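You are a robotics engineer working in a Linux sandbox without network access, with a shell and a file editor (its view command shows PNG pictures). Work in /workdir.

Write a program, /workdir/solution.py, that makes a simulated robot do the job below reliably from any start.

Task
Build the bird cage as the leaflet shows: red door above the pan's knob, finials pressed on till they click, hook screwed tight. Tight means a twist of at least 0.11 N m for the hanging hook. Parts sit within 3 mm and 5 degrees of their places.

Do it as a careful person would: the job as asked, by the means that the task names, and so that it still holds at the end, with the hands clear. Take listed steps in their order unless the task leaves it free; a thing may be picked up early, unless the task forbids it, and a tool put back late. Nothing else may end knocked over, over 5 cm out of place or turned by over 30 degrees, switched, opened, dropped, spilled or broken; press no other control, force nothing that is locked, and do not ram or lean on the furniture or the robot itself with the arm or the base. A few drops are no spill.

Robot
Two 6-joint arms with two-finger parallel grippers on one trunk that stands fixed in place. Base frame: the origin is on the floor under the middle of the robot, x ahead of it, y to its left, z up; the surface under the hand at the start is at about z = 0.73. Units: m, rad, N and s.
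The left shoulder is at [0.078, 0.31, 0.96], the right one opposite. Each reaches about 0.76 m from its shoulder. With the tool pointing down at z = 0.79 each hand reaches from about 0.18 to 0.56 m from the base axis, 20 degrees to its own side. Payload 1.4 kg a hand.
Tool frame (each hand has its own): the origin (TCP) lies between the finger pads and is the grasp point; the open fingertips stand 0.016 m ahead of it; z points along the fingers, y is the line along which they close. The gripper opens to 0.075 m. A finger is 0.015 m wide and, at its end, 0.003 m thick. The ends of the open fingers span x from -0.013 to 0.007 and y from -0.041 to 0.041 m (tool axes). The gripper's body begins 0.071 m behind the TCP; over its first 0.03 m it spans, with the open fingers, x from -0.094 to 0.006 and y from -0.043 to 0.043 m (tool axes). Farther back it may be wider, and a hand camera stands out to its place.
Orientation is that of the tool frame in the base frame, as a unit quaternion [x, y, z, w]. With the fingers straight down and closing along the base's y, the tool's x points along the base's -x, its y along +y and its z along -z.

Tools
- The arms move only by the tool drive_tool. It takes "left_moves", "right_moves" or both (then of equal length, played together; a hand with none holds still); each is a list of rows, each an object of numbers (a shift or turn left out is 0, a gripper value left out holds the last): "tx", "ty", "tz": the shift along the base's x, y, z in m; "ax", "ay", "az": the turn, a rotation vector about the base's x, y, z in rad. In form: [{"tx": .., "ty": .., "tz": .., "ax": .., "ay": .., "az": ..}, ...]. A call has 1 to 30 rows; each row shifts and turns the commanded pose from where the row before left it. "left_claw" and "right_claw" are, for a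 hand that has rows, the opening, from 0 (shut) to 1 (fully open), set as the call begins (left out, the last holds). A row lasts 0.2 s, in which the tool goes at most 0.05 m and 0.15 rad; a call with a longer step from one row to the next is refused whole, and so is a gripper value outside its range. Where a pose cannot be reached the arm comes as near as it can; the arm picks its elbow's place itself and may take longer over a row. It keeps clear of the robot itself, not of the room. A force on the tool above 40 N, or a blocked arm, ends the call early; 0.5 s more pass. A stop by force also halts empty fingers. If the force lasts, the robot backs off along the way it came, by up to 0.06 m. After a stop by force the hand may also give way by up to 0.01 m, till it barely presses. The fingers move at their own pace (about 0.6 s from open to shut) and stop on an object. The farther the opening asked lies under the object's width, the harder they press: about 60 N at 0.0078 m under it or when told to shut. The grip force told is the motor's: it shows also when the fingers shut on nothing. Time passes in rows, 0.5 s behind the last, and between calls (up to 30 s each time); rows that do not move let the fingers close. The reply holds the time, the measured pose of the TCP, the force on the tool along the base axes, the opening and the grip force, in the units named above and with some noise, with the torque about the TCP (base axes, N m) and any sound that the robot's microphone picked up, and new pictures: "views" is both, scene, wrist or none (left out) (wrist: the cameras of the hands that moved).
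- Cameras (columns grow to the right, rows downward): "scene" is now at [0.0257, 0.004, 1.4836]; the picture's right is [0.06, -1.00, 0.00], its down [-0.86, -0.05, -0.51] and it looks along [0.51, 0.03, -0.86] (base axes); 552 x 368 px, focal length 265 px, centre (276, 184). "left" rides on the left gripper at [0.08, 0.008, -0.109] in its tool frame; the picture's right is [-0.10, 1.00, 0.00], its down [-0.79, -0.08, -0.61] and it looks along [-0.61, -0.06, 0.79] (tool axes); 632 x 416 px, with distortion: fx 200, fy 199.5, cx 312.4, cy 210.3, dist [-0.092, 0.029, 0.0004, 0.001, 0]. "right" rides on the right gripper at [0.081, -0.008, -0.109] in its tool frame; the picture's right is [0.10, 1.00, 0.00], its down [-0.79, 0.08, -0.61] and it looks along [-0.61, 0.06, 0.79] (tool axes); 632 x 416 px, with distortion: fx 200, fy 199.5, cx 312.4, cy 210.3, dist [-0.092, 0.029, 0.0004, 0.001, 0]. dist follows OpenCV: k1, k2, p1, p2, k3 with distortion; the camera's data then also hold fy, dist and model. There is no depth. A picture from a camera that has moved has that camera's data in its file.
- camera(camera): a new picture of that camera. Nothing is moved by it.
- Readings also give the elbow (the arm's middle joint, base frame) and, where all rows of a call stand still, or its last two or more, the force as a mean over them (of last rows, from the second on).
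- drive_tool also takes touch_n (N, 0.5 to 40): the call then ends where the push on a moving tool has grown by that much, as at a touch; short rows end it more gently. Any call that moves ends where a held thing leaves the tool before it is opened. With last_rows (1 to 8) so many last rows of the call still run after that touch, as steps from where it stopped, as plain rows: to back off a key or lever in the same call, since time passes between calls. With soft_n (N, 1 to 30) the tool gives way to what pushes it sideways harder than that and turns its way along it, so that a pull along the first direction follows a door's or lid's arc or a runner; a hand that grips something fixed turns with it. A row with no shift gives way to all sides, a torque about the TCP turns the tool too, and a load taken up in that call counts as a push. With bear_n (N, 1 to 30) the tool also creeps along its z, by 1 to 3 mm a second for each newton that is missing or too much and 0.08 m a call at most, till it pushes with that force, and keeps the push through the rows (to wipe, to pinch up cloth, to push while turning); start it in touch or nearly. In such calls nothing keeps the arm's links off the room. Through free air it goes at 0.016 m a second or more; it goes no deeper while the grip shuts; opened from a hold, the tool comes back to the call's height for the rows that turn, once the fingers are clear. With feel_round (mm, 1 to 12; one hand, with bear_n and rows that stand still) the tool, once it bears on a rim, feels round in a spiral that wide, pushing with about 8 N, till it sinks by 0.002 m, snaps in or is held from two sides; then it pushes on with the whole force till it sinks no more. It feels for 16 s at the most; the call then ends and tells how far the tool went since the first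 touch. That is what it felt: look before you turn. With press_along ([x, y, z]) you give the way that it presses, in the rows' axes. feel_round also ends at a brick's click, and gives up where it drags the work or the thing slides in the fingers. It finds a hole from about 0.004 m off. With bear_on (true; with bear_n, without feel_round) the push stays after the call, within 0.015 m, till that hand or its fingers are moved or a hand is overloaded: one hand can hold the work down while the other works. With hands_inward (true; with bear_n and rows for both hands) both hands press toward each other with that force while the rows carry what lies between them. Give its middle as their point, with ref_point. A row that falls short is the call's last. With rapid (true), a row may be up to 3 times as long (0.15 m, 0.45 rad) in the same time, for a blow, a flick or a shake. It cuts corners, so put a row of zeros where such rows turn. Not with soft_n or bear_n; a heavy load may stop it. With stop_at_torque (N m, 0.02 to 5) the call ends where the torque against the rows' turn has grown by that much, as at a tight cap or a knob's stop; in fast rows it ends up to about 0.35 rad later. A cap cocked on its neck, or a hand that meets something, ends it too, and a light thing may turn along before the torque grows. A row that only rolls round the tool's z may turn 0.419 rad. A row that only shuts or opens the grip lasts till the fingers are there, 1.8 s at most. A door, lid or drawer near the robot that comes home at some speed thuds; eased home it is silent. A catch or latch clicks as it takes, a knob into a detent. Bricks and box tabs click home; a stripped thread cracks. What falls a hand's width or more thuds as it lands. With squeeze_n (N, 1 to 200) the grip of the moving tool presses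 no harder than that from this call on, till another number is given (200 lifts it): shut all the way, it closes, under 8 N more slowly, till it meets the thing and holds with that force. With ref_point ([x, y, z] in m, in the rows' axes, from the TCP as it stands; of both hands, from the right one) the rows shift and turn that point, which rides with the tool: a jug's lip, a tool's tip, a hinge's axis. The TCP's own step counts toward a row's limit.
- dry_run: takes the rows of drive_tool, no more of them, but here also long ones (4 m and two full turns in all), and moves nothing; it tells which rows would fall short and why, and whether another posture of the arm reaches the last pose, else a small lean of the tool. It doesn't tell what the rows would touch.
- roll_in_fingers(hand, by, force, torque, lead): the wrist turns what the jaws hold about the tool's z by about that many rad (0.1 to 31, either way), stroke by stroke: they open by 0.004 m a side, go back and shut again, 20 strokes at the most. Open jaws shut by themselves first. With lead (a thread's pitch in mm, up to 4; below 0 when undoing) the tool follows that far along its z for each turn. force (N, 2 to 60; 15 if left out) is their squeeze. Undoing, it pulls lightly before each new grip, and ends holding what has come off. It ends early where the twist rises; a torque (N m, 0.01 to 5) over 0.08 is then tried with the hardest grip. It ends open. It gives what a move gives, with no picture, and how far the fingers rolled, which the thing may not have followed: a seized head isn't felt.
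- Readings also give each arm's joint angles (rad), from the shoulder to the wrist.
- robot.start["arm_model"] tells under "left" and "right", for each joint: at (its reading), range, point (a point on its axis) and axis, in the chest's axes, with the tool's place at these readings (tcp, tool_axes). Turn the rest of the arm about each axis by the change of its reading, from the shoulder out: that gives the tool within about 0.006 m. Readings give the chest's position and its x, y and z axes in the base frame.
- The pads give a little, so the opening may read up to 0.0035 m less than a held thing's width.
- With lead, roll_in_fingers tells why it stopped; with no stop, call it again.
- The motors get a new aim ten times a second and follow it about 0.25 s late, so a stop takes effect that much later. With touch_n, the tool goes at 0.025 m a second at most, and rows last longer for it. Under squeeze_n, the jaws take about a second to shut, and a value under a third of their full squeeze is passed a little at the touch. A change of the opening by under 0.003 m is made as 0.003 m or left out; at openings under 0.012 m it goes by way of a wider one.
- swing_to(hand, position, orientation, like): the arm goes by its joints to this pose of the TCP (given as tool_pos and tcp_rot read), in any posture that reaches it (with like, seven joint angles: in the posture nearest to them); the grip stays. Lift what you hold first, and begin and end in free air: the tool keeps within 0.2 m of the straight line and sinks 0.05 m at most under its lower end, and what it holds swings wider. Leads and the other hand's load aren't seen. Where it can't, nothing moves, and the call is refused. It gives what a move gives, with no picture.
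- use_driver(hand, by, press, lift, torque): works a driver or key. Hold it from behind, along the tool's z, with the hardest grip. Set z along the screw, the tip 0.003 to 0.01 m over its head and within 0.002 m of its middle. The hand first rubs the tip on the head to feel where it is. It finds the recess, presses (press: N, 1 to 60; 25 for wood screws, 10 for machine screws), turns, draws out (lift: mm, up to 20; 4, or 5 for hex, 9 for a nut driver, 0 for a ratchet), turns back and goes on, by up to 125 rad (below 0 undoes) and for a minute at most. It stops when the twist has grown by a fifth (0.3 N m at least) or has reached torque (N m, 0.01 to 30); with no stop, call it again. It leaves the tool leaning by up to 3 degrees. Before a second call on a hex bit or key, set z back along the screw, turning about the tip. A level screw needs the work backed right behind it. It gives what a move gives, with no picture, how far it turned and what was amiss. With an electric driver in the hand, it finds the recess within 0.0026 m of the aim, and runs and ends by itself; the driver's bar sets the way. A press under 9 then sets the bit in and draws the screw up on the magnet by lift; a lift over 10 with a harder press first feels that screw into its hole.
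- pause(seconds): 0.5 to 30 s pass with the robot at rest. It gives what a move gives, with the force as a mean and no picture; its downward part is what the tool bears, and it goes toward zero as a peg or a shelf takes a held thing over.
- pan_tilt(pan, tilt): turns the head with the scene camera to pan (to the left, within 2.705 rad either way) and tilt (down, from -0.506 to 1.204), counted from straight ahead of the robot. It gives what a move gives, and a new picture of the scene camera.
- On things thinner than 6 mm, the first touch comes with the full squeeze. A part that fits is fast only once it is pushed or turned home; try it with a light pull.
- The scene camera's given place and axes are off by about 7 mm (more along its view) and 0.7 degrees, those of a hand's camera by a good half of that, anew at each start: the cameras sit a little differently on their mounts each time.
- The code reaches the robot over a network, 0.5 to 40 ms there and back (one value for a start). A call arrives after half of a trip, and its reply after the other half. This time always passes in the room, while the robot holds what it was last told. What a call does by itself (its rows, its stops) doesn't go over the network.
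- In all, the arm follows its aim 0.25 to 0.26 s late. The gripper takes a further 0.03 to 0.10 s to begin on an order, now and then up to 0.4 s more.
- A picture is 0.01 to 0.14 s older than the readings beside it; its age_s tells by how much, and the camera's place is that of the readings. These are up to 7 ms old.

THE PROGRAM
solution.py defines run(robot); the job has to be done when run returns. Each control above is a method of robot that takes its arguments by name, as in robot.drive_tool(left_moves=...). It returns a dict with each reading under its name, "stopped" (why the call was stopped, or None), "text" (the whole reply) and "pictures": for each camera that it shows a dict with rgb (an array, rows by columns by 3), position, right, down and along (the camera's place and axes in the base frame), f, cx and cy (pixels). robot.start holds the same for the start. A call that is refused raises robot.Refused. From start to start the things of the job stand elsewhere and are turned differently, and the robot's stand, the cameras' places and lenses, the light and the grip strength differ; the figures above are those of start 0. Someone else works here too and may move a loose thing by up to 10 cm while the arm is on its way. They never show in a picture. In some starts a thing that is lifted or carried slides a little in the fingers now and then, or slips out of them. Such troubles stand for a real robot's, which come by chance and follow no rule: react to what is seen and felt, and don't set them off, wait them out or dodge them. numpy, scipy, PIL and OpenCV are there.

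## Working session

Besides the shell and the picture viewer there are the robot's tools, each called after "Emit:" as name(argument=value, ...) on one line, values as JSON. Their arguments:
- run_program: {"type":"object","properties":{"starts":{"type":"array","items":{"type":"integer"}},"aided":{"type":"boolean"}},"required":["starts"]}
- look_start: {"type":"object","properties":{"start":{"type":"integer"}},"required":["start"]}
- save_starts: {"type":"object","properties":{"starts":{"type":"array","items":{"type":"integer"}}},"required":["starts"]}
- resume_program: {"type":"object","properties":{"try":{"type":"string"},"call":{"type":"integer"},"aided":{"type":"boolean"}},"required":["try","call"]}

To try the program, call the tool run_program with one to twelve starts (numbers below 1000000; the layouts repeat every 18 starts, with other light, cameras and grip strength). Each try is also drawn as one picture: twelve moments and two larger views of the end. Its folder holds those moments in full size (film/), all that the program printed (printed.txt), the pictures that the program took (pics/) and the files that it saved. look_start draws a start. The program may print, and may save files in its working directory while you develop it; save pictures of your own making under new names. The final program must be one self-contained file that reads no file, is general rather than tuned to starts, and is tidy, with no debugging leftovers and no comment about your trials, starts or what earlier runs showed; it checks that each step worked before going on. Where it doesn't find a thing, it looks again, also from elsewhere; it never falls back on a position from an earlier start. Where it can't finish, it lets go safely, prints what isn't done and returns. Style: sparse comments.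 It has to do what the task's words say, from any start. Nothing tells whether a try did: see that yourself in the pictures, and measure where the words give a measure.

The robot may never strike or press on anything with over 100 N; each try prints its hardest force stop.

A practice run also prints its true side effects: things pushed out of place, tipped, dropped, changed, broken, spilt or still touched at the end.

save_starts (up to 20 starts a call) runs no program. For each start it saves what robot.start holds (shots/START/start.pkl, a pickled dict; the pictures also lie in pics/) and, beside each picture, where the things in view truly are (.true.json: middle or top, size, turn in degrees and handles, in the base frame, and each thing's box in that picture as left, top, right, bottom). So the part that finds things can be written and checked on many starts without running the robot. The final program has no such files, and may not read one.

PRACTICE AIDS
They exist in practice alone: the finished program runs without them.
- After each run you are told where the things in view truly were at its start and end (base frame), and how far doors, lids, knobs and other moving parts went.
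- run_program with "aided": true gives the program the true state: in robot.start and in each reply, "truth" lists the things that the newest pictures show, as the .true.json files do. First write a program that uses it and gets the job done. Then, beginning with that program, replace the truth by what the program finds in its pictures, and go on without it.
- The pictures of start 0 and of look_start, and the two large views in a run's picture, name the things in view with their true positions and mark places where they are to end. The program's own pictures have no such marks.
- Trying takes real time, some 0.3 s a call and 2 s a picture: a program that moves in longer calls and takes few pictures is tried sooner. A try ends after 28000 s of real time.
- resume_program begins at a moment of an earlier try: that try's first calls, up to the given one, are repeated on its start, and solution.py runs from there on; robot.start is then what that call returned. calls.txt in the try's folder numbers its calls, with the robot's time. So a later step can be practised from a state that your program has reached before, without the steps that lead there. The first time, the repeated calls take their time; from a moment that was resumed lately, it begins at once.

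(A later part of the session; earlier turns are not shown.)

```bash
cd /workdir; wc -l src/*.py; cat src/j_work.py
```

```text
   191 src/a_geo.py
   215 src/b_parts.py
   238 src/c_view.py
    88 src/d_arm.py
   298 src/e_world.py
   156 src/f_find.py
   198 src/g_plan.py
   144 src/h_hand.py
   154 src/i_grip.py
   501 src/j_work.py
   595 src/k_job.py
  2778 total


# ---------------------------------------------------------------- looking, taking and placing

PARKED = {'left': np.array([0.2, -0.45, 1.55, 1.0, 0, 0]), 'right': np.array([0, -0.45, 1.55, 1.0, 0, 0])}
KIT = (ROOF, BASE, GRATE, PAN, BLOCK, RACK, REST, STRIP, CUP, CUP)
CAMERA_TILT = 37.7
TABLE_AREA = np.array([(0.18, -0.66), (0.78, 0.66)])


def fence(*blocks):
    return Kind('fence', box(0, 1, 0, 1, 0, 1, ANY), np.array(blocks) / MM, 1)


def extent(things):
    return bounds(np.concatenate([apply(t.pose, t.kind.points) for t in things]))


class Worker:
    def __init__(self, robot):
        self.rig = Rig(robot)
        self.world = self.rig.world
        self.hands = {side: Hand(self.rig, side) for side in ('left', 'right')}
        self.grips, self.patterns = make_grips(), {}

    def one(self, kind):
        return self.world.of_kind(kind)[0]

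    def park(self, hand):
        if np.abs(hand.arm.q - PARKED[hand.side]).max() > 0.1:
            hand.go(PARKED[hand.side])

    def park_both(self):
        for hand in self.hands.values():
            with suppress(Trouble):
                self.park(hand)
        for hand in self.hands.values():
            self.park(hand)

    def other(self, hand):
        return self.hands['left' if hand.side == 'right' else 'right']

    def free_hands(self):
        return [hand for hand in self.hands.values() if not hand.held]

    # ---- survey

    def pattern(self, kind):
        if kind not in self.patterns:
            self.patterns[kind] = Pattern([(kind, EYE)] + [(LONG if k is DOOR else k, M) for k, M, _ in CONTENTS.get(kind, ())])
        return self.patterns[kind]

    def missing(self):
        return [kind for k, kind in enumerate(KIT) if len(self.world.of_kind(kind)) <= KIT[:k].count(kind)]

    def discover(self, pic):
        """Adds the things of the kit that this picture shows clearly."""
        world, finder = self.world, Finder(self.world, pic)
        for kind in self.missing():
            low, high = TABLE_AREA.copy()
            if kind is CUP and len(world.of_kind(BASE, ROOF)) == 2:
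                high[0] = extent(world.of_kind(BASE, ROOF))[1][0] + 0.02
            score, X = finder.find(self.pattern(kind), low, high, world.things)[:2]
            if score > 0.66:
                thing = world.add(kind, world.table, EYE, np.zeros(6))
                self.locate(thing, X, pic)
                for member, M, sd in CONTENTS.get(kind, ()):
                    world.add(member, thing, M, sd)
        world.see(pic)
        self.tell_apart(pic)

    def support(self, pic, thing):
        """How much a picture speaks for a thing as it is now taken to be, by its edges and by a panel's coloured parts."""
        world, mesh = self.world, thing.kind.mesh
        o = world.outline(pic, 2, [thing])
        if not len(o.uv):
            return 0.0
        o.scan(3)
        votes = (o.agree(np.zeros(len(o.uv))) - 0.4).sum()
        if thing.kind in (SHORT, DOOR):
            P = apply(inv(world.camera_pose(pic)) @ thing.pose, mesh.quads[mesh.stuff != CANE].reshape(-1, 3))
            xy = np.clip(P[:, :2] / np.maximum(P[:, 2:], 0.01), -1.6, 1.6)
            xy = np.stack(np.meshgrid(*(np.arange(a, b, 1.5 / pic.f[0]) for a, b in zip(xy.min(0), xy.max(0)))), -1).reshape(-1, 2)
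            _, body, stuff, _ = cast(xy, world.bodies(pic))
            shown = (body == world.things.index(thing)) & (stuff != CANE) & pic.inside(pic.bend(xy))
            votes += (likeness(tones(pic.sample(pic.bend(xy[shown]))), stuff[shown]) - 0.38).sum()
        return votes

    def undecided(self):
        return [t for t in self.world.of_kind(BASE, SHORT, LONG, DOOR) if not (t.seated or t.in_hand)]

    def readings(self):
        """Every way to name the loose panels and to turn them and the base, with its votes, the likeliest first."""
        things = self.undecided()
        kinds = Counter(t.kind for t in things)
        found = [dict(zip(things, forms)) for forms in product(*(t.votes for t in things)) if Counter(k for k, _ in forms) == kinds]
        return sorted(((sum(t.votes[reading[t]] for t in things), reading) for reading in found), key=lambda f: -f[0])

    def tell_apart(self, pic):
        """Weighs which way the base and the panels face, and which panel is which."""
        for thing in self.undecided():
            kind, local = thing.kind, thing.local
            for form in [(BASE, 0), (BASE, 180)] if kind is BASE else [(SHORT, 0), (SHORT, 180), (LONG, 0), (DOOR, 0)]:
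                thing.kind, thing.local = form[0], local @ pose(rz(form[1] - thing.turned))
                thing.votes[form] = thing.votes.get(form, 0) + self.support(pic, thing)
            thing.kind, thing.local = kind, local
        for thing, (kind, yaw) in self.readings()[0][1].items():
            self.world.reframe(thing, pose(rz(yaw - thing.turned)))
            thing.kind, thing.turned = kind, yaw

    def make_sure(self, *kinds):
        """Looks at things from closer by until it is clear what they are and which way they face."""
        for slope, hand in product((35, 20, 55), self.free_hands()):
            (best, reading), *others = self.readings()
            things = [t for t in reading if t.kind in kinds]
            log('sure', [(t.kind.name, t.turned) for t in things], min([best - votes for votes, other in others if any(other[t] != reading[t] for t in things)], default=99))
            if all(best - votes > 40 for votes, other in others if any(other[t] != reading[t] for t in things)):
                return
            points = np.concatenate([apply(t.pose, QUARTERS * t.kind.high / 2 + t.kind.high / 2 * UP) for t in things])
            self.park(self.other(hand))
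            if self.view(hand, points, 0.24, slope, things[0].pose[:3, 1]):
                hand.look()
                self.tell_apart(hand.picture)

    def view(self, hand, points, distance=0.24, slope=45, facing=None, postures=()):
        """Takes a hand's camera to where it sees these points, clear of some postures of the other arm. False if it cannot."""
        world, mount, target = self.world, self.world.cameras[hand.side].local, np.mean(points, 0)
        heading = np.degrees(np.arctan2(*(target - hand.arm.chain.foot)[1::-1]))
        costs, eyes = [], []
        for swing, steeper, below, farther in product(range(-75, 76, 15), (-15, 0, 15), (12, 24), (0, 0.05, 0.11)):
            sight = rz(heading + swing) @ ry(slope + steeper) @ (1, 0, 0)
            R = rz(heading + swing) @ ry(slope + steeper + CAMERA_TILT - below - 90) @ DOWN
            askew = abs(swing) / 100 if facing is None else 3 * (1 - abs(sight @ facing)) + abs(swing) / 300
            costs.append(askew + abs(steeper) / 50 + farther * 8)
            eyes.append(pose(R, target - (distance + farther) * sight - R @ mount[:3, 3]) @ mount)
        Q, other = hand.arm.reach(np.array(eyes) @ inv(mount)), self.other(hand).arm
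        order = [k for k in np.argsort(costs) if joint_room(Q[k]) > 0.08][:120]
        space = Space(world, hand.arm, OPEN_WIDTH, alone=True)
        for q in (other.q, *postures):
            space.avoid(other, q, other.width)
            order = [k for k, gap in zip(order, space.clearance(Q[order])) if gap >= 0.035] if order else []
        bodies = [(t.kind.mesh, t.pose) for t in world.things] + other.bodies()

        def hidden(k):
            P = apply(inv(eyes[k]), points)
            return (cast(P[:, :2] / P[:, 2:], [(mesh, inv(eyes[k]) @ M) for mesh, M in bodies])[0] < P[:, 2] - 0.03).mean()

        for k in sorted(order[:25], key=lambda k: costs[k] + 3 * hidden(k))[:3]:
            if Space(world, hand.arm, OPEN_WIDTH).path(hand.arm.q, Q[k]):
                hand.go(Q[k], width=OPEN_WIDTH)
                return True
        return False

    def scene_picture(self, pan=0.0, tilt=1.05):
        return Picture('scene', self.rig.call('pan_tilt', pan=pan, tilt=tilt)['pictures']['scene'])

    def survey(self):
        self.park_both()
        self.discover(self.scene_picture())
        for rounds, (x, y, azimuth, tilt) in enumerate(((0.34, 0.27, 5, 5), (0.34, 0.1, -30, 5), (0.3, 0.38, 15, 0), (0.44, 0.3, 0, 15))):
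            if rounds > 1 and not self.missing():
                break
            for hand in self.hands.values():
                s = -hand.arm.chain.sign
                hand.travel(pose(rz(s * azimuth) @ ry(-tilt) @ DOWN, (x, s * y, TABLE_Z + (0.28 if s > 0 else 0.23))))
                hand.look()
                self.discover(hand.picture)
                if rounds:
                    self.park(hand)
            if self.missing():
                self.discover(self.scene_picture(0.35 * (-1) ** rounds, 0.95 + 0.05 * rounds))
        if self.missing():
            raise Trouble('not found: ' + ', '.join(kind.name for kind in self.missing()))
        self.set_fences()

    def set_fences(self):
        """Nothing is known of the room beyond the kit, so the arms keep within its outline."""
        low, high = extent(self.world.things)
        self.front = low[0] + 0.01
        right = min(low[1] - 0.03, -0.39)
        near, far = extent(self.world.of_kind(BASE, ROOF))
        backs = (far[0], near[1], far[1]), (extent(self.world.of_kind(BASE, ROOF, STRIP))[1][0], near[1] - 0.08, near[1])
        self.world.fences = [
            fence((0, 1, -1, right, 0, 2)),
            fence((0, 1, high[1] + 0.04, 1, 0, TABLE_Z + 0.05), (0, 1, high[1] + 0.065, 1, 0, TABLE_Z + 0.17)),
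            fence(*[(x + 0.02 + 0.3 * z, 1.2, a, b, 0, TABLE_Z + z + 0.06) for x, a, b in backs for z in np.arange(0, 0.3, 0.06)]),
            fence((high[0] + 0.15, 1.2, -1, 1, 0, 2))]

    # ---- taking and letting go

    def fetch(self, thing, targets, **options):
        """Takes a part so that it can go to one of the targets, if need be by way of the other hand or the table."""
        grips = self.grips[thing.kind]
        if not thing.in_hand:
            for _ in range(5):
                if thing.kind in (CUP, FINIAL, HOOK) and tilt_of(thing.pose) > 45:
                    self.stand_up(thing)
            self.pick_up(thing, self.first_grip(thing, targets, **options))
        for _ in range(2):
            hand = self.hands[thing.parent.side]
            self.park(self.other(hand))
            if choice := choose([hand], thing, grips, [], targets, **options):
                return choice
            held = Choice(hand, hand.choice.as_held(thing), 0, None, 0)
            relay = choose_relay([held], choices(self.other(hand), thing, grips, [], targets, enough=99, **options), thing)
            if relay is None:
                break
            self.hand_on(thing, *relay)
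        self.put_back(self.hands[thing.parent.side])
        raise Trouble(f'the grip on the {thing.kind.name} does not take it to its place')

    def grips_for(self, thing):
        fallen = thing.parent is self.world.table and (thing.kind is PERCH or thing.kind in FALLEN and tilt_of(thing.pose) > 45)
        return grips_across(thing.kind, roll_of(thing.pose)) if fallen else self.grips[thing.kind]

    def lifted(self, thing):
        return [thing.pose, moved(thing.pose, self.lift_height(thing) * UP)]

    def first_grip(self, thing, targets, **options):
        giver, taker = hands = sorted(self.hands.values(), key=lambda hand: np.linalg.norm(hand.arm.chain.foot - thing.pose[:3, 3]))
        for tries_left in (2, 1, 0):
            grips = self.grips_for(thing)
            if choice := choose(hands, thing, grips, self.lifted(thing), targets, **options):
                return choice
            if thing.kind not in (PAN, ROOF):
                firsts = choices(giver, thing, grips, [], [(None, self.lifted(thing))], enough=99)
                if relay := choose_relay(firsts, choices(taker, thing, self.grips[thing.kind], [], targets, enough=99, **options), thing):
                    return relay[0]
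            if not (tries_left and self.shift_on_table(thing, grips, targets, **options)):
                raise Trouble(f'no grip takes the {thing.kind.name} to its place')

    def hand_on(self, thing, first, second, place):
        giver = first.hand
        log('relay', place[:3, 3] * 1000, yaw_of(place))
        giver.travel(place @ inv(thing.local))
        giver.look(thing)
        self.take(thing, second)
        giver.open(first.grips.opening)
        self.withdraw(first)
        self.park(giver)
        second.hand.look(thing)

    def put_back(self, hand):
        self.set_down(hand.held, hand.choice, *hand.held.home)

    def spots(self, thing, R, count):
        """Targets on the table at which a part has room when turned by R: a few for each heading, the best first."""
        world, found = self.world, []
        grid = np.array(list(product(np.arange(self.front, 0.53, 0.02), np.arange(-0.44, 0.45, 0.02), [world.table.pose[2, 3]])))
        away = np.linalg.norm(grid - thing.pose[:3, 3], axis=1)
        grid, away = grid[away < 0.28], away[away < 0.28]
        for yaw in range(0, 360, 30):
            X = pose(rz(yaw)) @ resting(thing.kind, R)
            P = (grid[:, None] + apply(X, thing.kind.points[::2])).reshape(-1, 3)
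            room = np.minimum(gaps_to(P, world.things, thing), P[:, 0] + 0.03 - self.front)
            room = np.min([room] + [f.distance(P) for f in world.fences], 0).reshape(len(grid), -1).min(1)
            merit = np.where(room > 0.003, room - 0.1 * away, -np.inf)
            for _ in range(count):
                if np.isfinite(merit[k := merit.argmax()]):
                    found.append((merit[k], moved(X, grid[k])))
                    merit[np.linalg.norm(grid - grid[k], axis=1) < min(0.07, 0.01 + 1.5 * room[k])] = -np.inf
        return [(X, [X, moved(X, 0.045 * UP)]) for _, X in sorted(found, key=lambda f: -f[0])]

    def move_on_table(self, thing, choice):
        self.pick_up(thing, choice)
        self.set_down(thing, choice, self.world.table, inv(self.world.table.pose) @ choice.seat)

    def shift_on_table(self, thing, grips, targets, **options):
        """Sets a part down anew, so that a grip can take it to one of the targets. False if that cannot be done."""
        hands, flat = self.hands.values(), settled(thing.kind, thing.pose)[:3, :3]
        if thing.kind in (SHORT, LONG, DOOR) or (thing.kind is POST and tilt_of(thing.pose) < 45):
            return False
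        for spot in self.spots(thing, flat, 10):
            choice = choose(hands, thing, grips, self.lifted(thing), [spot], enough=5)
            if choice and choose(hands, thing, grips, spot[1], targets, enough=1, **options):
                self.move_on_table(thing, choice)
                return True
        return False

    def stand_up(self, thing):
        """Turns a part that has fallen over a quarter turn toward upright. Let go a little short of that, it tips into place."""
        kind, roll, inverted = thing.kind, roll_of(thing.pose), tilt_of(thing.pose) > 135
        spots = self.spots(thing, ry(105 if inverted else 15) @ rz(roll), 10)
        tasks = [(grips_across(kind, roll + turn), [(X @ at(0, 0, 0, turn), way @ at(0, 0, 0, turn)) for X, way in spots])
                 for turn in (range(0, 360, 30) if inverted else [0])]
        found = [c for grips, targets in tasks if (c := choose(self.hands.values(), thing, grips, self.lifted(thing), targets))]
        if found:
            self.move_on_table(thing, max(found, key=lambda c: c.score))
        elif not self.shift_on_table(thing, *tasks[0]):
            raise Trouble(f'the {kind.name} cannot be stood up')
        self.search(thing)

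    def lift_height(self, thing):
        grips = self.grips[thing.kind]
        return max(grips.lift, grips.entry + 0.03) if thing.parent is self.one(BASE) else grips.lift

    def pick_up(self, thing, choice):
        log('fit', thing.kind.name, choice.hand.side, round(choice.score, 2), 'tilt %.0f' % (180 - tilt_of(choice.pose)), choice.frame[:3, 3] * 1000, yaw_of(choice.frame))
        hand, rise = choice.hand, self.lift_height(thing)
        clear = extent([thing])[0][2] + rise
        self.park(self.other(hand))
        self.take(thing, choice)
        hand.line(moved(hand.pose, rise * UP), step=0.008)
        hand.look(thing)
        if choice.has_slid(thing):
            if thing.kind.distance(apply(inv(thing.local), [(0, 0, 0.009)]))[0] > 0.001:
                self.put_back(hand)
                raise Trouble(f'the {thing.kind.name} has slid to the fingertips')
            hand.line(moved(hand.pose, max(clear - extent([thing])[0][2], 0) * UP), step=0.008)
            hand.look(thing)

    def take(self, thing, choice):
        hand, grips, world = choice.hand, choice.grips, self.world
        holder = [thing.parent] if thing.parent in world.things else []

        def tool(back):
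            return thing.pose @ moved(choice.pose, back * choice.away)

        hand.travel(tool(0.05), width=grips.opening)
        hand.look(*holder, thing)
        self.expect(thing)
        hand.line(tool(0.02))
        hand.look(thing)
        hand.line(tool(0.012), tool(0), step=0.006)
        hand.shut(grips.squeeze)
        extra = hand.arm.width - grips.width
        if not max(-0.005, 0.001 - grips.width) < extra < (0.009 if thing.kind is BASE else 0.003):
            hand.open(grips.opening)
            self.withdraw(choice)
            thing.astray = not thing.in_hand
            raise Trouble(f'missed the {thing.kind.name}')
        if not thing.in_hand:
            thing.home = thing.parent, thing.local
        world.attach(thing, hand.arm)
        world.shake(thing, spread(0.6, 2, 0.4, 1.5, 0.7, 3 if grips.flat else 0.7), choice.frame)
        world.tie(thing, hand.arm, inv(choice.pose), spread(99, max(0.3, extra / MM), 99, 0.4, 99, 0.3 if grips.flat else 99), choice.frame)
        hand.held, hand.choice, hand.arm.load = thing, choice, thing.kind.mass * (thing.kind is not BASE)

    @staticmethod
    def expect(thing, least=None):
        """Checks that the last picture showed a thing where it should be."""
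        log('expect', thing.kind.name, thing.points, '%.2f' % thing.fit)
        least = least or (0.3 if thing.sought or thing.points < 40 else 0.55 if thing.kind in (BASE, PAN, ROOF) else 0.38)
        if thing.points >= 15 and thing.fit < least and not thing.in_hand:
            thing.astray = True
            raise Trouble(f'the {thing.kind.name} is not where it was')

    def set_down(self, thing, choice, parent, local):
        hand, place = choice.hand, parent.pose @ local
        hand.travel(moved(place, choice.grips.lift * UP) @ inv(thing.local))
        for x, y in ((0, 0), (0, 0), (1, 2), (-1, -2), (2, -1), (-2, 1)):
            hand.look(thing)
            place = parent.pose @ local @ at(x, y, 0)
            hand.line(*(moved(place, share * choice.grips.lift * UP) @ inv(thing.local) for share in (0.8, 0.15)), step=0.005, touch_n=5)
            hand.line(place @ inv(thing.local), step=0.004, force=-1.0 * UP)
            if (thing.pose - place)[2, 3] < 0.007:
                return self.let_go(thing, choice, parent)
            hand.line(moved(place, 0.8 * choice.grips.lift * UP) @ inv(thing.local), step=0.008)
        raise Trouble(f'the {thing.kind.name} cannot be set down')

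    def let_go(self, thing, choice, parent):
        choice.hand.line(choice.hand.pose)
        self.world.attach(thing, parent)
        choice.hand.open(choice.grips.opening)
        self.world.shake(thing, spread(0.7, 0.7, 0.7, 0.7, 0.7, 0.7))
        self.withdraw(choice)

    @staticmethod
    def withdraw(choice):
        hand = choice.hand
        away = hand.pose[:3, :3] @ choice.pose[:3, :3].T @ choice.away
        for distance in (0.045, 0.03, 0.015):
            with suppress(Trouble):
                return hand.line(moved(hand.pose, distance * away), step=0.01)

    # ---- after a trouble

    def notice_changes(self):
        """Someone else works here too: checks that the loose things still stand where they did."""
        pic = self.scene_picture()
        for thing in self.world.things:
            if thing.parent is self.world.table and (thing.kind not in CONTENTS or any(t.parent is thing for t in self.world.things)):
                agree = self.world.try_out(pic, thing, np.diag(spread(2, 2, 1, 0.2, 0.2, 1)))[1]
                if len(agree) > 1 and agree.mean() < 0.45:
                    log('changed?', thing.kind.name, len(agree), round(agree.mean(), 2))
                    self.find_shifted(thing, pic)

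    def search(self, thing):
        """Looks for a thing from the head and from the hands, and again from close by at whatever may be it."""
        lost_at, thing.astray = np.r_[thing.pose[:2, 3], TABLE_Z], True
        around_cage = sorted(apply(self.one(BASE).pose, [(0.17, 0, 0), (-0.17, 0, 0), (0, 0.15, 0), (0, -0.15, 0)]),
                             key=lambda site: np.linalg.norm(site - lost_at))
        for site, slope in [(None, 0), (lost_at, 65), (lost_at, 40)] + [(site, 60) for site in around_cage]:
            if self.find_again(thing, self.picture_of(site, 0.3, slope), lost_at) and thing.astray:
                self.find_again(thing, self.picture_of(thing.pose[:3, 3], 0.2, 55), lost_at)
            if not thing.astray:
                thing.sought = True
                return
        raise Trouble(f'the {thing.kind.name} is nowhere to be seen')

    def picture_of(self, site, distance, slope):
        """A picture of a place from the nearer hand that can see it, else one from the head."""
        for hand in [] if site is None else sorted(self.free_hands(), key=lambda h: np.linalg.norm(h.arm.chain.foot - site)):
            self.park(self.other(hand))
            if self.view(hand, site + 0.03 * QUARTERS, distance, slope):
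                hand.look()
                return hand.picture
        self.park_both()
        pic = self.scene_picture()
        self.world.see(pic)
        return pic

    def find_again(self, thing, pic, near):
        """True if the picture shows the thing or something like it; it stays astray unless it is seen clearly."""
        if thing.parent.kind in CONTENTS:
            self.find_shifted(thing.parent, pic)
        if (thing.parent is not self.world.table and thing.points >= 15 and thing.fit > 0.45
                or self.fell_back(thing, pic) or thing.kind is BASE and self.find_shifted(thing, pic)):
            thing.astray = False
        return not thing.astray or thing.kind is not BASE and self.find_dropped(thing, pic, near)

    def find_dropped(self, thing, pic, near):
        world, kind = self.world, thing.kind
        finder, others = Finder(world, pic, dropped=True), [t for t in world.things if t is not thing]
        low, high = np.clip([near[:2] - 0.28, near[:2] + 0.28], *TABLE_AREA)
        found = [finder.find(Pattern([(kind, resting(kind, R))]), low, high, others) for R in FALLEN.get(kind, [rz(0)])]
        score, X = max(found, key=lambda f: f[0])[:2]
        log('find dropped', kind.name, pic.camera, *('%.2f %s t%.0f r%.0f |' % (f[0], f[1][:3, 3] * 1000, tilt_of(f[1]), roll_of(f[1])) for f in found if f[0]))
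        if score < 0.55:
            return False
        flat = world.table.pose @ settled(kind, inv(world.table.pose) @ X)
        if room_for(apply(flat, kind.points), others, thing) > 0:
            self.locate(thing, flat, pic, 0.1 if tilt_of(flat) < 45 else 2)
        else:
            self.locate(thing, X, pic, 5)
        pixels = np.linalg.norm(kind.high - kind.low) * pic.f[0] / np.linalg.norm((X - world.camera_pose(pic))[:3, 3])
        if score > 0.66 and pixels > 27:
            thing.astray = False
            world.see(pic)
        return True

    def find_shifted(self, thing, pic):
        """Looks for a thing that stands upright on the table, with all that it carries."""
        world, upright = self.world, shift(0, 0, -thing.kind.low[2])
        members = [(thing.kind, upright)] + [(t.kind, upright @ inv(thing.pose) @ t.pose) for t in world.things if t is not thing and t.rides_on(thing)]
        place, yaws = thing.pose[:2, 3], yaw_of(thing.pose) + np.arange(-60, 61, 10)
        others = [t for t in world.things if not t.rides_on(thing)]
        score, X = Finder(world, pic).find(Pattern(members), place - 0.13, place + 0.13, others, yaws)[:2]
        log('find again', thing.kind.name, pic.camera, round(score, 2), None if X is None else (X[:3, 3] * 1000, yaw_of(X)))
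        if score > 0.66:
            self.locate(thing, X, pic)
            world.see(pic)
        return score > 0.66

    def fell_back(self, thing, pic):
        """Whether a part that slipped out stands in its holder again."""
        holder, local = thing.home or (self.world.table, None)
        if holder.kind in (RACK, REST):
            return self.guess(pic, thing, holder, [local @ at(x, 0, 0) for x in range(-30, 31, 15)], spread(8, 1.5, 0.5, 2, 0.5, 1))
        return holder.kind in CONTENTS and self.guess(pic, thing, holder, [local], spread(2, 2, 0.5, 1, 1, 5))

    def guess(self, pic, thing, parent, places, sd):
        """Tries a thing at some places on a parent, and takes the best if the picture bears it out."""
        world, before, found = self.world, (thing.parent, thing.local), []
        for place in places:
            thing.parent, thing.local = parent, place
            _, agree, step = world.try_out(pic, thing, np.diag(sd))
            found.append((agree.mean(), place @ twist(step)))
        share, local = max(found, key=lambda f: f[0])
        log('guess', thing.kind.name, pic.camera, round(share, 2), mmdeg(untwist(inv(places[0]) @ local)))
        if share < 0.6:
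            thing.parent, thing.local = before
            return False
        world.put(thing, parent, local, sd / 2)
        world.see(pic)
        return True

    def locate(self, thing, X, pic, wobble=0.1):
        """Puts a thing where a picture has shown it. 'wobble' tells how well its tilt is known, in degrees."""
        world, camera = self.world, self.world.cameras[pic.camera]
        world.put(thing, world.table, inv(world.table.pose) @ X, spread(0, 0, 0, 0, 0, 5 * wobble))
        world.shake(thing, spread(30, 30, 0.15 + wobble / 2, wobble, wobble, 6 * (thing.kind.turns > 0 or wobble > 1)), pose(X[:3, :3].T))
        world.tie(thing, camera, inv(camera.pose) @ X, spread(3, 3, 3, *[2 + 3 * wobble] * 3))

    def draw_out(self, hand):
        """Lifts a held part straight up until it is clear of everything."""
        thing = hand.held
        P = apply(thing.pose, thing.kind.points)
        rise = next((h for h in np.arange(0, 0.2, 0.01) if room_for(P + h * UP, self.world.things, thing) > 0.012), 0.2)
        if rise:
            hand.line(moved(hand.pose, rise * UP), step=0.006)

    def recover(self):
        """Takes the hands out of the way and looks for whatever has gone astray."""
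        for hand in self.hands.values():
            if hand.held and hand.held.kind not in (BASE, PAN):
                with suppress(Trouble):
                    self.draw_out(hand)
        self.park_both()
        for thing in [t for t in self.world.things if t.astray]:
            self.search(thing)
```

```bash
cd /workdir; cat src/k_job.py
```

```text
# ---------------------------------------------------------------- the job

CORNERS = [(x, y) for y in (70, -70) for x in (90, -90)]
PAN_SEAT = at(0, -12.2, 8.2)
BOSS_TOP, STUD_TOP, PITCH = 46.8, 57.8, 1.0
TIGHT = 0.25
HEADINGS = np.array([pose(rz(a)) for a in range(0, 360, 5)])
SEATS = {
    GRATE: [at(0, 0, 38)],
    CUP: [at(40 * s, 0, 45) for s in SIGNS],
    POST: [at(x, y, 14.2) for x, y in CORNERS],
    SHORT: [at(90 * s, 0, 45.8, 90 * s) for s in SIGNS],
    PERCH: [at(0, 28 * s, 137.1) for s in (1, -1)],
    LONG: [at(0, 70, 45.8)],
    DOOR: [at(0, -70, 45.8)],
    ROOF: [at(0, 0, 186.8)],
    FINIAL: [at(x, y, 195) for x, y in CORNERS],
    HOOK: [at(0, 0, 233.6)],
}


class WayIn:
    """How a part is led into its opening, one corner first. Sizes in mm, angles in degrees."""

    def __init__(self, corner, depth, lean=(0, 0), back=(0, 0), dip=2, above=5):
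        self.corners = QUARTERS * np.r_[corner, 0] * MM
        self.lean, self.back = np.radians(np.r_[lean, 0]), np.r_[back, 0] * MM
        self.depth, self.dip, self.above = np.multiply((depth, dip, above), MM)

    def pose(self, corner, height, back, lean):
        """The part in the frame of its seat."""
        side = np.sign(corner)
        return pose(rot(lean * np.cross(UP, side * self.lean)), corner - back * side * self.back + (self.depth + height) * UP) @ shift(*-corner)


WAYS_IN = {
    GRATE: WayIn((76.2, 58.2), 7.8, (2.5, 3), (2, 2), 3),
    CUP: WayIn((11, 11), 9, (8.5, 8.5), (1.2, 1.2), 3),
    POST: WayIn((5.9, 5.9), 31.6, (9, 9), (2, 2), 2),
    SHORT: WayIn((63.5, 2.9), 139.7, (1.5, 10), (1, 1.5), 2),
    LONG: WayIn((83.5, 2.9), 139.7, (1.2, 10), (1, 1.5), 2),
    DOOR: WayIn((83.5, 2.9), 139.7, (1.2, 10), (1, 1.5), 2),
    ROOF: WayIn((90, 70), 20.4),
    FINIAL: WayIn((1, 1), 12.2),
}


def level(M):
    return pose(rz(yaw_of(M)), M[:3, 3])


def pan_drawn(out, up=0):
    return at(0, -out, up) @ PAN_SEAT


class Job(Worker):
    onlooker = None

    # ---- base and pan

    def pickups(self):
        """For the parts that are taken from beside the standing cage: balls that cover the hand at each good grip."""
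        found = []
        for thing in self.world.of_kind(PERCH, ROOF):
            grips = self.grips[thing.kind]
            balls, sources = hand_balls(grips.opening), [(None, [thing.pose, moved(thing.pose, grips.lift * UP)])]
            tools = [[thing.pose @ moved(c.pose, d * c.away) for d in (0, 0.05)]
                     for hand in self.hands.values() for c in choices(hand, thing, grips, [], sources, enough=8)]
            if tools:
                found.append((np.array([[apply(T, balls[:, :3]) for T in pair] for pair in tools]), balls[:, 3]))
        return found

    def panel_heading(self):
        """1 or -1: which way along a short panel the left hand points when it takes it from the rack."""
        panel = self.one(SHORT).pose
        return np.sign(panel[:3, 0] @ (panel[:3, 3] - self.hands['left'].arm.chain.foot))

    def ease_of_work(self, B, pickups):
        """Roughly how far the joints stay from their limits, and the hands from the cage, while it is built at B."""
        left, right = (self.hands[side].arm for side in ('left', 'right'))
        toward = self.grips[SHORT].frames[:, 0, 0] * self.panel_heading()

        def rooms(arm, kind, seats, G):
            T = np.array([B @ seat @ G for seat in seats])
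            return np.minimum(*(joint_room(arm.reach(moved(T, h * UP))) for h in (0, self.grips[kind].entry + 0.025)))

        def room(arm, kind, seats, usable=...):
            return rooms(arm, kind, seats, self.grips[kind].poses[usable]).max()

        found = [room(left, POST, [seat]) for seat in SEATS[POST]] + [room(left, k, SEATS[k]) for k in (LONG, DOOR)]
        found += [room(right, FINIAL, [seat]) for seat in SEATS[FINIAL]] + [room(right, ROOF, SEATS[ROOF])]
        found += [max(min(room(left, SHORT, [a], toward > 0), room(right, SHORT, [b], toward < 0)) for a, b in (SEATS[SHORT], SEATS[SHORT][::-1]))]
        swings = [rooms(arm, HOOK, SEATS[HOOK][0] @ HEADINGS[::2], self.grips[HOOK].poses[:3]) for arm in (right, left)]
        found += [0.15 + max(np.minimum(swing, np.roll(swing, span, 0)).max() for swing in swings[:hands]) for hands, span in ((1, 8), (2, 13))]
        for P, radii in pickups:
            gaps = CAGE.distance(apply(inv(B), P.reshape(-1, 3))).reshape(P.shape[:-1]) - radii
            found.append(0.1 + 30 * min(gaps.min((1, 2)).max(), 0.02))
        return min(found) + 0.3 * np.mean(np.minimum(found, 0.4))

    def panel_score(self, B):
        """Score of the worst grip that the panels would need with the base at B and the posts in it."""
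        base, posts = self.one(BASE), self.world.of_kind(POST)
        left, right = self.hands.values()
        kept = [(t, t.parent, t.local) for t in [base] + posts]
        base.parent, base.local = None, B
        for post, seat in zip(posts, SEATS[POST]):
            post.parent, post.local = base, seat

        def score(kind, seat):
            panel, grips, targets = self.one(kind), self.grips[kind], self.targets(kind, seat, B)
            direct = choose([left], panel, grips, [panel.pose, moved(panel.pose, grips.lift * UP)], targets, enough=8)
            if direct and direct.score > 0.05:
                return direct.score
            relayed = choose([right], panel, grips, [], targets, enough=8)
            return max(direct.score if direct else -1, relayed.score - 0.05 if relayed else -1)

        worst = min(score(kind, seat) for kind in (SHORT, LONG, DOOR) for seat in SEATS[kind])
        for thing, parent, local in kept:
            thing.parent, thing.local = parent, local
        return worst

    def slide_base(self, route):
        """Grips a wall of the base and slides it over the table, as far along a route as one grip allows."""
        base, world = self.one(BASE), self.world
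        for count in range(len(route), 0, -1):
            if choice := choose(self.free_hands(), base, self.grips[BASE], [base.pose], [(None, route[:count][::-1])]):
                break
        else:
            raise Trouble('no hand can slide the base')
        hand = choice.hand
        self.park(self.other(hand))
        self.take(base, choice)
        try:
            for X in route[:count] + route[count - 1:count]:
                hand.line(X @ inv(level(base.pose)) @ hand.aimed, step=0.008, force=0 * UP)
                world.shake(base, spread(1, 1, 0.5, 0.7, 0.7, 1.5), choice.frame)
                world.tie(base, world.table, inv(world.table.pose) @ level(base.pose), spread(99, 99, 99, 0.2, 0.2, 99))
                hand.look(base)
                log('slid', mmdeg(untwist(inv(X) @ base.pose)), hand.force)
                if np.linalg.norm((hand.aimed - hand.pose)[:3, 3]) > 0.03:
                    raise Trouble('the base is stuck')
        finally:
            hand.line(hand.pose, force=0 * UP)
            place = level(inv(world.table.pose) @ base.pose)
            world.put(base, world.table, moved(place, -place[2, 3] * UP), spread(3, 3, 0.2, 0.1, 0.1, 2))
            hand.open(choice.grips.opening)
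            self.withdraw(choice)
        hand.look(*(t for t in world.things if t.rides_on(base)))
        self.expect(base)

    def pan_has_way(self, B, floor):
        """Whether the pan could be slid into a base that stands at B."""
        poses = np.array([B @ pan_drawn(out) for out in (34, 95, 158)])
        reach = max(joint_room(hand.arm.reach(poses[:, None] @ self.grips[PAN].poses)).min(0).max() for hand in self.hands.values())
        return reach > 0.12 and floor.room(np.concatenate([apply(X, PAN.points) for X in poses])) > 0.006

    def turn_base(self):
        """Makes the base's slot face free table."""
        base = self.one(BASE)
        for _ in range(5):
            lane, floor = Floor(self.world, base, self.front, [self.one(PAN)]), Floor(self.world, base, self.front)
            if abs(wrap(yaw_of(base.pose) + 90)) < 20 and self.pan_has_way(base.pose, lane):
                return
            nodes = (node for _, node in floor.explore() if floor.nodes[node, 3] == 270 and self.pan_has_way(floor.pose(node), lane))
            node = next(nodes, None)
            if node is None:
                break
            self.slide_base(floor.route(node))
        raise Trouble('there is no room to slide the pan in')

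    def bring_base_near(self):
        """Slides the base to where both hands can work on it. If the grate lies in the way, one hand takes it early."""
        self.make_sure(SHORT)
        base, grate, pickups = self.one(BASE), self.one(GRATE), self.pickups()

        @cache
        def rough(x, y, yaw):
            return self.ease_of_work(pose(rz(yaw), (x, y, TABLE_Z)), pickups)

        @cache
        def ease(x, y, yaw):
            return rough(x, y, yaw) + min(self.panel_score(pose(rz(yaw), (x, y, TABLE_Z))) - 0.1, 0)

        def best(*ignored):
            floor, found = Floor(self.world, base, self.front, ignored), (-9, 0)
            places = [(2e-5 * effort, node, tuple(floor.nodes[node, [0, 1, 3]])) for effort, node in floor.explore()]
            places = [(rough(*p) - cost, cost, node, p) for cost, node, p in places if p[0] < 0.48 and abs(p[1]) < 0.13 and abs(p[2] - 270) < 20]
            for bound, cost, node, place in sorted(places, reverse=True)[:120]:
                if bound > found[0]:
                    found = max(found, (ease(*place) - cost, node))
            return *found, floor

        for _ in range(5):
            (gain, node, floor), (more, other, wider) = best(), best(grate)
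            now = ease(*base.pose[:2, 3], yaw_of(base.pose))
            log('work pose', floor.nodes[node] * 1000, round(gain, 2), round(more, 2), round(now, 2))
            if more > gain + 0.08 and gain < 0.4:
                self.park(self.fetch(grate, self.targets(GRATE, SEATS[GRATE][0], wider.pose(other))).hand)
            elif gain > now + 0.06:
                self.slide_base(floor.route(node))
            else:
                break
        if ease(*base.pose[:2, 3], yaw_of(base.pose)) < -0.3:
            raise Trouble('the base cannot be brought within reach')

    def fit_pan(self):
        base, pan = self.one(BASE), self.one(PAN)
        if not pan.in_hand:
            self.make_sure(BASE)
            self.turn_base()
        choice = self.fetch(pan, [(PAN_SEAT, [base.pose @ pan_drawn(*p) for p in ((34, 1), (95, 2), (158, 2), (158, 30))])])
        hand, aside = choice.hand, 0.0

        def tool(out, up):
            return base.pose @ shift(aside, 0, 0) @ pan_drawn(out, up) @ inv(pan.local)

        def goes_in(out, up):
            """The base slides under a few newtons, so a pan that catches shows only by lagging behind."""
            hand.line(tool(out, up), step=0.005, touch_n=6, trust=0)
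            lag = (tool(out, up) - hand.pose)[:3, 3] @ base.pose[:3, 1]
            if lag > 0.005:
                self.world.shake(base, spread(1, 10, 0, 0, 0, 1))
            hand.look(pan, base)
            log('pan off', mmdeg(self.off_seat(pan, pan_drawn(out))), 'lag %.1f' % (lag * 1000), base.fit)
            return self.off_seat(pan, pan_drawn(out))[1] > -0.007

        hand.travel(tool(158, 30))
        for up in (1.8, 2.8, 1.8, 0.8, 3.5, 1.8):
            hand.look(pan, base)
            self.expect(base)
            for out in (154, 150, 147, 144):
                hand.line(tool(out, up), trust=0.7)
                hand.look(pan, base)
                log('nose', (apply(inv(base.pose) @ pan.pose, [(-.074, .069, 0), (.074, .069, 0)]) * 1000 - (0, 0, 8.2)).ravel())
            if all(goes_in(*stage) for stage in ((126, up), (98, 1.5), (66, 1), (34, 1))):
                self.let_go(pan, choice, base)
                return hand.look(base, pan)
            # the corner that catches turns the base, which shows on which side it was
            aside = np.clip(aside + np.clip(0.06 * self.off_seat(pan, PAN_SEAT)[5], -0.002, 0.002), -0.005, 0.005)
            hand.line(tool(158, 2), step=0.006)
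        raise Trouble('the pan does not go into its slot')

    def push_pan(self):
        """Pushes the pan home by its knob with shut fingers."""
        base, pan, world = self.one(BASE), self.one(PAN), self.world
        poke = Grips(PAN, [((0, -106, 10), range(0, 360, 15))], (0, 15, 30, 45), 15, 6, 0, 0, 0, gap=0)
        choice = choose(self.free_hands(), pan, poke, [pan.pose], [(None, [base.pose @ pan_drawn(-10)])])
        if choice is None:
            raise Trouble("no hand reaches the pan's knob")
        hand = choice.hand
        self.park(self.other(hand))
        hand.travel(pan.pose @ moved(choice.pose, 0.04 * choice.away), width=0)
        hand.look(base, pan)
        hand.line(pan.pose @ choice.pose, step=0.008)
        gap = PAN.distance(apply(inv(pan.pose) @ hand.pose, hand_balls(0)[:, :3])).min()
        inward = base.pose[:3, 1]
        hand.line(moved(hand.pose, (gap - self.off_seat(pan, PAN_SEAT)[1] + 0.004) * inward), step=0.004, touch_n=6)
        world.shake(base, spread(2, 3, 0, 0, 0, 1))
        world.put(pan, base, PAN_SEAT, spread(1, 4, 0.3, 0.2, 0.2, 0.7))
        hand.line(moved(hand.pose, -0.01 * inward), moved(hand.pose, 0.05 * UP - 0.025 * inward))
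        hand.look(base, pan)
        self.expect(base)
        if pan.fit < 0.5:
            self.guess(hand.picture, pan, base, [pan_drawn(out) for out in range(0, 45, 8)], spread(1, 4, 0.3, 0.2, 0.2, 0.7))
        log('pan off', mmdeg(self.off_seat(pan, PAN_SEAT)), mmdeg(world.doubt(pan, base)))
        if pan.fit < 0.3 or self.off_seat(pan, PAN_SEAT)[1] < -0.002:
            raise Trouble('the pan is not home')
        pan.seated = base.seated = True

    # ---- parts that go in from above

    def off_seat(self, thing, seat):
        """Shift and turn of a part from its seat, in the axes of the base."""
        M = inv(self.one(BASE).pose) @ thing.pose
        return np.r_[M[:3, 3] - seat[:3, 3], rotvec(M[:3, :3] @ seat[:3, :3].T)]

    def look(self, hand, thing):
        for eye in (hand, self.onlooker):
            if eye:
                eye.look(self.one(BASE), thing)

    @staticmethod
    def targets(kind, seat, B):
        depth = WAYS_IN[kind].depth
        return [(seat @ turn, [moved(B @ seat @ turn, h * UP) for h in (depth / 30, depth / 2, depth + 0.03)]) for turn in kind.symmetries()]

    def fit(self, thing, seat):
        base, way = self.one(BASE), WAYS_IN[thing.kind]
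        targets = self.targets(thing.kind, seat, base.pose)

        def tool(height):
            return base.pose @ shift(0, 0, height) @ seat @ inv(thing.local)

        for _ in range(3):
            self.onlooker = None
            choice = self.fetch(thing, targets, push=30 * (thing.kind is FINIAL))
            hand, seat = choice.hand, choice.seat
            hand.travel(tool(way.depth + 0.03))
            self.look(hand, thing)
            if thing.kind in (SHORT, LONG, DOOR):
                self.call_onlooker(thing, choice)
            if not choice.has_slid(thing):
                break
        checkpoint(self, 'hover')
        for corner in (self.corners(thing, choice) * 6)[:6]:
            for near in (0.003, min(0.6 * way.depth, 0.012)) * self.lean_in(thing, choice, corner):
                hand.line(tool(0), step=0.005, force=-1.0 * UP, touch_n=5)
                self.look(hand, thing)
                log('down', mmdeg(self.off_seat(thing, seat)))
                off = self.off_seat(thing, seat)
                if self.press(thing, choice) if thing.kind is FINIAL else off[2] < near and np.abs(off[:2]).max() < 0.006:
                    return self.release(thing, choice, seat)
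            hand.line(tool(way.depth + 0.008), step=0.005)
        raise Trouble(f'the {thing.kind.name} does not go in')

    def call_onlooker(self, thing, choice):
        """A hand sees its own panel only edge-on, so the other hand's camera watches the grooves."""
        hand, onlooker, way = choice.hand, self.other(choice.hand), WAYS_IN[thing.kind]
        seat = self.one(BASE).pose @ choice.seat
        poses = [seat @ way.pose(corner, h, 0, lean) for corner in way.corners[:2] for h, lean in ((0, 1), (-way.depth, 0))]
        postures = [q for q in hand.arm.reach(np.array(poses) @ inv(thing.local)) if joint_room(q) > 0]
        if self.view(onlooker, apply(seat, way.corners + (way.depth + 0.01) * UP), 0.21, 20, seat[:3, 1], postures):
            self.onlooker = onlooker
            onlooker.look(thing, self.one(BASE))

    def corners(self, thing, choice):
        """Corners of a part that it can be led in with, the easiest first."""
        way, hand, base = WAYS_IN[thing.kind], choice.hand, self.one(BASE)
        space, found = Space(self.world, hand.arm, choice.grips.opening, [thing], NO_POINTS), []
        for corner in way.corners:
            Q = hand.arm.reach(np.array([base.pose @ choice.seat @ way.pose(corner, h, 0, 1) @ inv(thing.local) for h in (0.01, -0.004)]))
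            if joint_room(Q).min() > 0.03:
                found.append((min(joint_room(Q).min(), 0.2) + 20 * min(space.clearance(Q).min(), 0.008), corner))
        return [corner for _, corner in sorted(found, key=lambda f: -f[0])]

    def lean_in(self, thing, choice, corner):
        """Dips one corner of the part into the opening, slides it to the wall and sets the part upright."""
        base, hand, way = self.one(BASE), choice.hand, WAYS_IN[thing.kind]

        def tool(*state):
            return base.pose @ choice.seat @ way.pose(corner, *state) @ inv(thing.local)

        def lean_on(down, sideways, *states):
            force = (base.pose @ choice.seat)[:3, :3] @ unit(np.sign(corner) * way.back) * sideways - down * UP
            hand.line(*(tool(*state) for state in states), step=0.003, force=force, point=apply(thing.local, corner * (corner[0] < 0.05, 1, 1)))

        def tell(tag):
            M = inv(choice.seat) @ inv(base.pose) @ thing.pose
            p = (apply(M, corner) - corner - way.depth * UP) * 1000 * (np.sign(corner) + UP)
            log('  ', tag, p, np.degrees(rotvec(M[:3, :3])), hand.force)

        hand.line(tool(way.above, 1, 1), step=0.008)
        self.look(hand, thing)
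        tell('hover %s' % np.sign(corner[:2]))
        lean_on(0.5, 0, (0.002, 1, 1), (-way.dip, 1, 1))
        tell('dip')
        if way.lean.any():
            lean_on(0.9, 0.7, (-way.dip, 0, 1))
            tell('slid')
            lean_on(1.6, 0.3, *[(-way.dip - 0.004 * t, 0, 1 - t) for t in (1 / 3, 2 / 3, 1)])
            tell('up')
        lean_on(1, 0, (-way.dip - 0.004, 0, 0))
        self.look(hand, thing)
        tell('seen')
        lowest = inv(choice.seat) @ inv(base.pose) @ thing.pose
        return bool(apply(lowest, way.corners)[:, 2].max() < way.depth - 0.002)

    def press(self, thing, choice):
        """Pushes a finial down harder and harder; True once it is heard to snap on."""
        hand = choice.hand
        self.rig.heard, T = '', hand.pose
        for push in range(8, 33, 4):
            hand.line(T, force=-push * UP)
            if snapped := re.search('heard:.*(snap|click)', self.rig.heard):
                break
        hand.line(T, force=0 * UP)
        log('  pressed', push, bool(snapped), mmdeg(self.off_seat(thing, choice.seat)))
        return bool(snapped)

    def release(self, thing, choice, seat):
        """Lets go of a part, which settles into its seat, and checks that it has."""
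        base = self.one(BASE)
        self.let_go(thing, choice, base)
        self.world.put(thing, base, seat, spread(1, 1, 1, 0.7, 0.7, 1))
        self.look(choice.hand, thing)
        log('seated', thing.kind.name, mmdeg(self.off_seat(thing, seat)), thing.points, thing.fit)
        if thing.kind is not FINIAL:
            self.expect(thing, 0.25)
            if not self.sits(thing, seat):
                raise Trouble(f'the {thing.kind.name} does not sit right')

    def sits(self, thing, seat):
        offs = np.abs([self.off_seat(thing, seat @ turn) for turn in thing.kind.symmetries()])
        return (offs < spread(5, 5, 4, 5, 5, 8)).all(1).any()

    def fit_perch(self, thing, seat):
        """A perch is lowered past the top rails at an angle, then turned square over its cradles."""
        base = self.one(BASE)
        ways = [[shift(0, 0, h) @ seat for h in (0, 0.018)] + [at(0, 0, z, yaw) for z in (156, 185, 230)] for yaw in (-20, 20)]
        choice = self.fetch(thing, [([X @ turn for X in way], [base.pose @ X @ turn for X in way]) for way in ways for turn in PERCH.symmetries()])
        hand, way = choice.hand, choice.seat

        def tool(X):
            return base.pose @ X @ inv(thing.local)

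        hand.travel(tool(way[4]))
        hand.look(thing, base)
        for _ in range(3):
            for X in (shift(0, 0, 0.012) @ way[3], way[2], way[1]):
                hand.line(tool(X), step=0.005, touch_n=5)
                hand.look(thing, base)
                log('perch', mmdeg(self.off_seat(thing, X)))
            hand.line(tool(way[0]), step=0.004, force=-0.7 * UP)
            hand.look(thing, base)
            off = self.off_seat(thing, way[0])
            log('down', mmdeg(off))
            if off[2] + 0.08 * abs(off[4]) < 0.004:
                return self.release(thing, choice, way[0])
            hand.line(*map(tool, way[1:]), step=0.005)
        raise Trouble('the perch does not drop into its cradles')

    # ---- the hook

    def fit_hook(self, thing, seat):
        if thing.parent is not self.one(ROOF):
            self.start_thread(thing, seat)
        self.screw_down(thing)

    def start_thread(self, thing, seat):
        """Sets the nut on the stud and turns it under a light push until it has sunk onto the thread."""
        base, roof = self.one(BASE), self.one(ROOF)
        targets = [(X, [base.pose @ X @ at(0, 0, h, yaw) for h, yaw in ((0, 0), (30, 0), (0, -40), (0, -80))])
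                   for X in seat @ at(0, 0, 11) @ HEADINGS[::3]]
        choice = self.fetch(thing, targets)
        hand, yaw = choice.hand, yaw_of(inv(roof.pose) @ base.pose @ choice.seat)

        def tool(height, turn):
            return roof.pose @ at(0, 0, height, yaw - turn) @ inv(thing.local)

        hand.travel(tool(STUD_TOP + 30, 0))
        hand.look(thing, roof)
        checkpoint(self, 'hover')
        for _ in range(5):
            hand.line(tool(STUD_TOP + 5, 0), step=0.008)
            hand.look(thing, roof)
            hand.line(tool(STUD_TOP - 1, 0), step=0.003, force=-1.0 * UP)
            hand.line(*(tool(STUD_TOP - 3, turn) for turn in (20, 40, 60, 40, 20, 0, 20, 40, 60, 80)), force=-1.5 * UP)
            hand.look(thing, roof)
            M = inv(roof.pose) @ thing.pose
            log('thread', M[:3, 3] * 1000)
            if M[2, 3] < (STUD_TOP - 2) * MM and np.linalg.norm(M[:2, 3]) < 0.004:
                hand.line(hand.pose, force=0 * UP)
                self.world.put(thing, roof, at(0, 0, M[2, 3] / MM, yaw_of(M)), spread(0.2, 0.2, 0.7, 0.2, 0.2, 3))
                hand.open(choice.grips.opening)
                return self.withdraw(choice)
            hand.line(*(tool(STUD_TOP + 5, turn) for turn in (80, 40)))
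        raise Trouble('the hook does not go onto its stud')

    def widest_swing(self, thing):
        """The hand and the grip that can turn the hook farthest in one stroke, and the headings that they reach."""
        grips, found = self.grips[HOOK], []
        for hand, index in product(self.hands.values(), range(3)):
            axis = self.one(ROOF).pose @ shift(0, 0, thing.local[2, 3])
            reached = np.tile(joint_room(hand.arm.reach(axis @ HEADINGS @ grips.poses[index])) > 0.08, 2)
            first = np.argmax(reached[1:] & ~reached[:-1]) + 1
            headings = 5 * (first + np.arange(min(np.argmin(reached[first:]), 34)))
            found.append((len(headings), Choice(hand, grips, index, None, 0), headings))
        _, choice, headings = max(found, key=lambda f: f[0])
        if len(headings) < 25:
            raise Trouble('no hand has room to turn the hook')
        return choice, headings

    def screw_down(self, thing):
        """Turns the nut in strokes, taking it each time with its ring along the fingers, until it is tight."""
        roof, world, (choice, headings) = self.one(ROOF), self.world, self.widest_swing(thing)
        hand, middle = choice.hand, np.median(headings)

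        def tool(heading):
            return roof.pose @ at(0, 0, thing.local[2, 3] / MM, heading) @ choice.pose

        def heading():
            return middle + wrap(yaw_of(inv(roof.pose) @ hand.pose @ inv(choice.pose)) - middle)

        def arc(end):
            return [tool(a) for a in np.linspace(heading(), end, 8)[1:]]

        def along_ring(within):
            return headings[np.abs(wrap(headings - yaw_of(thing.local), 180)) < within]

        self.park(self.other(hand))
        away = rz(yaw_of(roof.pose) + middle) @ choice.away
        hand.travel(moved(tool(middle), 0.06 * away), width=choice.grips.opening)
        for back in (0.025, 0):
            hand.look(roof)
            hand.line(moved(tool(middle), back * away), step=0.008)
        snug = False
        for _ in range(60):
            hand.look(roof)
            log('screw', thing.local[:3, 3] * 1000, round(yaw_of(thing.local)), thing.fit, snug)
            if thing.fit < 0.3:
                thing.astray = True
                raise Trouble('the hook has come off its stud')
            hand.line(*arc(along_ring(33)[-1]), turn=0.13)
            hand.shut(200 if snug else 20)
            start, twist = heading(), 0.0
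            if snug:
                for k, end in enumerate(np.arange(start - 2, max(start - 32, headings[0]), -2)):
                    hand.line(tool(end), force=0 * UP)
                    twist = hand.torque[2]
                    log('  twist', k, twist)
                    if twist > TIGHT or (k > 3 and twist < 0.05):
                        break
                snug = twist >= 0.05
            else:
                push = 1.5 if thing.local[2, 3] > (STUD_TOP - 5) * MM else 0
                snug = not hand.line(*arc(headings[0]), turn=0.1, force=-push * UP, stop_at_torque=0.11)
            hand.line(hand.pose, force=0 * UP)
            turned = start - heading()
            thing.local = thing.local @ at(0, 0, -PITCH * turned / 360, -turned)
            world.shake(thing, spread(0, 0, 0.2, 0, 0, 8))
            hand.open(choice.grips.opening)
            if twist > TIGHT:
                hand.look(roof)
                log('tight', thing.local[:3, 3] * 1000, twist)
                self.withdraw(choice)
                if thing.local[2, 3] < (BOSS_TOP + 2) * MM:
                    return
                raise Trouble('the hook binds before it is down')
        raise Trouble('the hook does not get tight')

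    # ---- the whole job

    def fit_next(self, kind, seat):
        """Fits the part of this kind that is already in hand, else the loose one nearest to the middle."""
        self.onlooker = None
        if kind is LONG:
            self.make_sure(kind)
        loose = [t for t in self.world.of_kind(kind) if not t.seated]
        thing = min(loose, key=lambda t: (t.home is None, abs(t.pose[1, 3])))
        if thing.in_hand or kind in (FINIAL, HOOK) or not self.sits(thing, seat):
            {PERCH: self.fit_perch, HOOK: self.fit_hook}.get(kind, self.fit)(thing, seat)
        thing.seated = True

    def steps(self):
        yield 'finding the kit', self.survey
        yield 'the pan', self.fit_pan
        yield 'pushing the pan home', self.push_pan
        yield 'bringing the base within reach', self.bring_base_near
        yield 'the pan, which creeps as the base slides', self.push_pan
        for kind, seats in SEATS.items():
            for k, seat in enumerate(seats):
                yield f'{kind.name} {k + 1} of {len(seats)}', partial(self.fit_next, kind, seat)

    def attempt(self, step):
        self.world.berth = 0.0
        for tries_left in range(4, -1, -1):
            try:
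                if tries_left < 4:
                    self.recover()
                if self.world.fences:
                    self.notice_changes()
                return step()
            except Trouble as trouble:
                log('TROUBLE', trouble)
                checkpoint(self, 'trouble')
                if not tries_left:
                    raise

    def give_up(self):
        """Puts back what the hands hold and takes them clear."""
        for hand in self.hands.values():
            with suppress(Trouble):
                if hand.held:
                    self.put_back(hand)
            with suppress(Trouble):
                if hand.held:
                    hand.line(moved(hand.pose, (TABLE_Z - hand.held.pose[2, 3]) * UP), step=0.005, touch_n=3)
            with suppress(Trouble):
                hand.open(OPEN_WIDTH)
                self.park(hand)


def run(robot):
    job = Job(robot)
    steps = list(job.steps())
    for k, (_, step) in enumerate(steps):
        try:
            job.attempt(step)
        except Trouble as trouble:
            job.give_up()
            print(f'Stopped: {trouble}. Not done: ' + ', '.join(name for name, _ in steps[k:]))
            return
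    print('The bird cage is built.')
```

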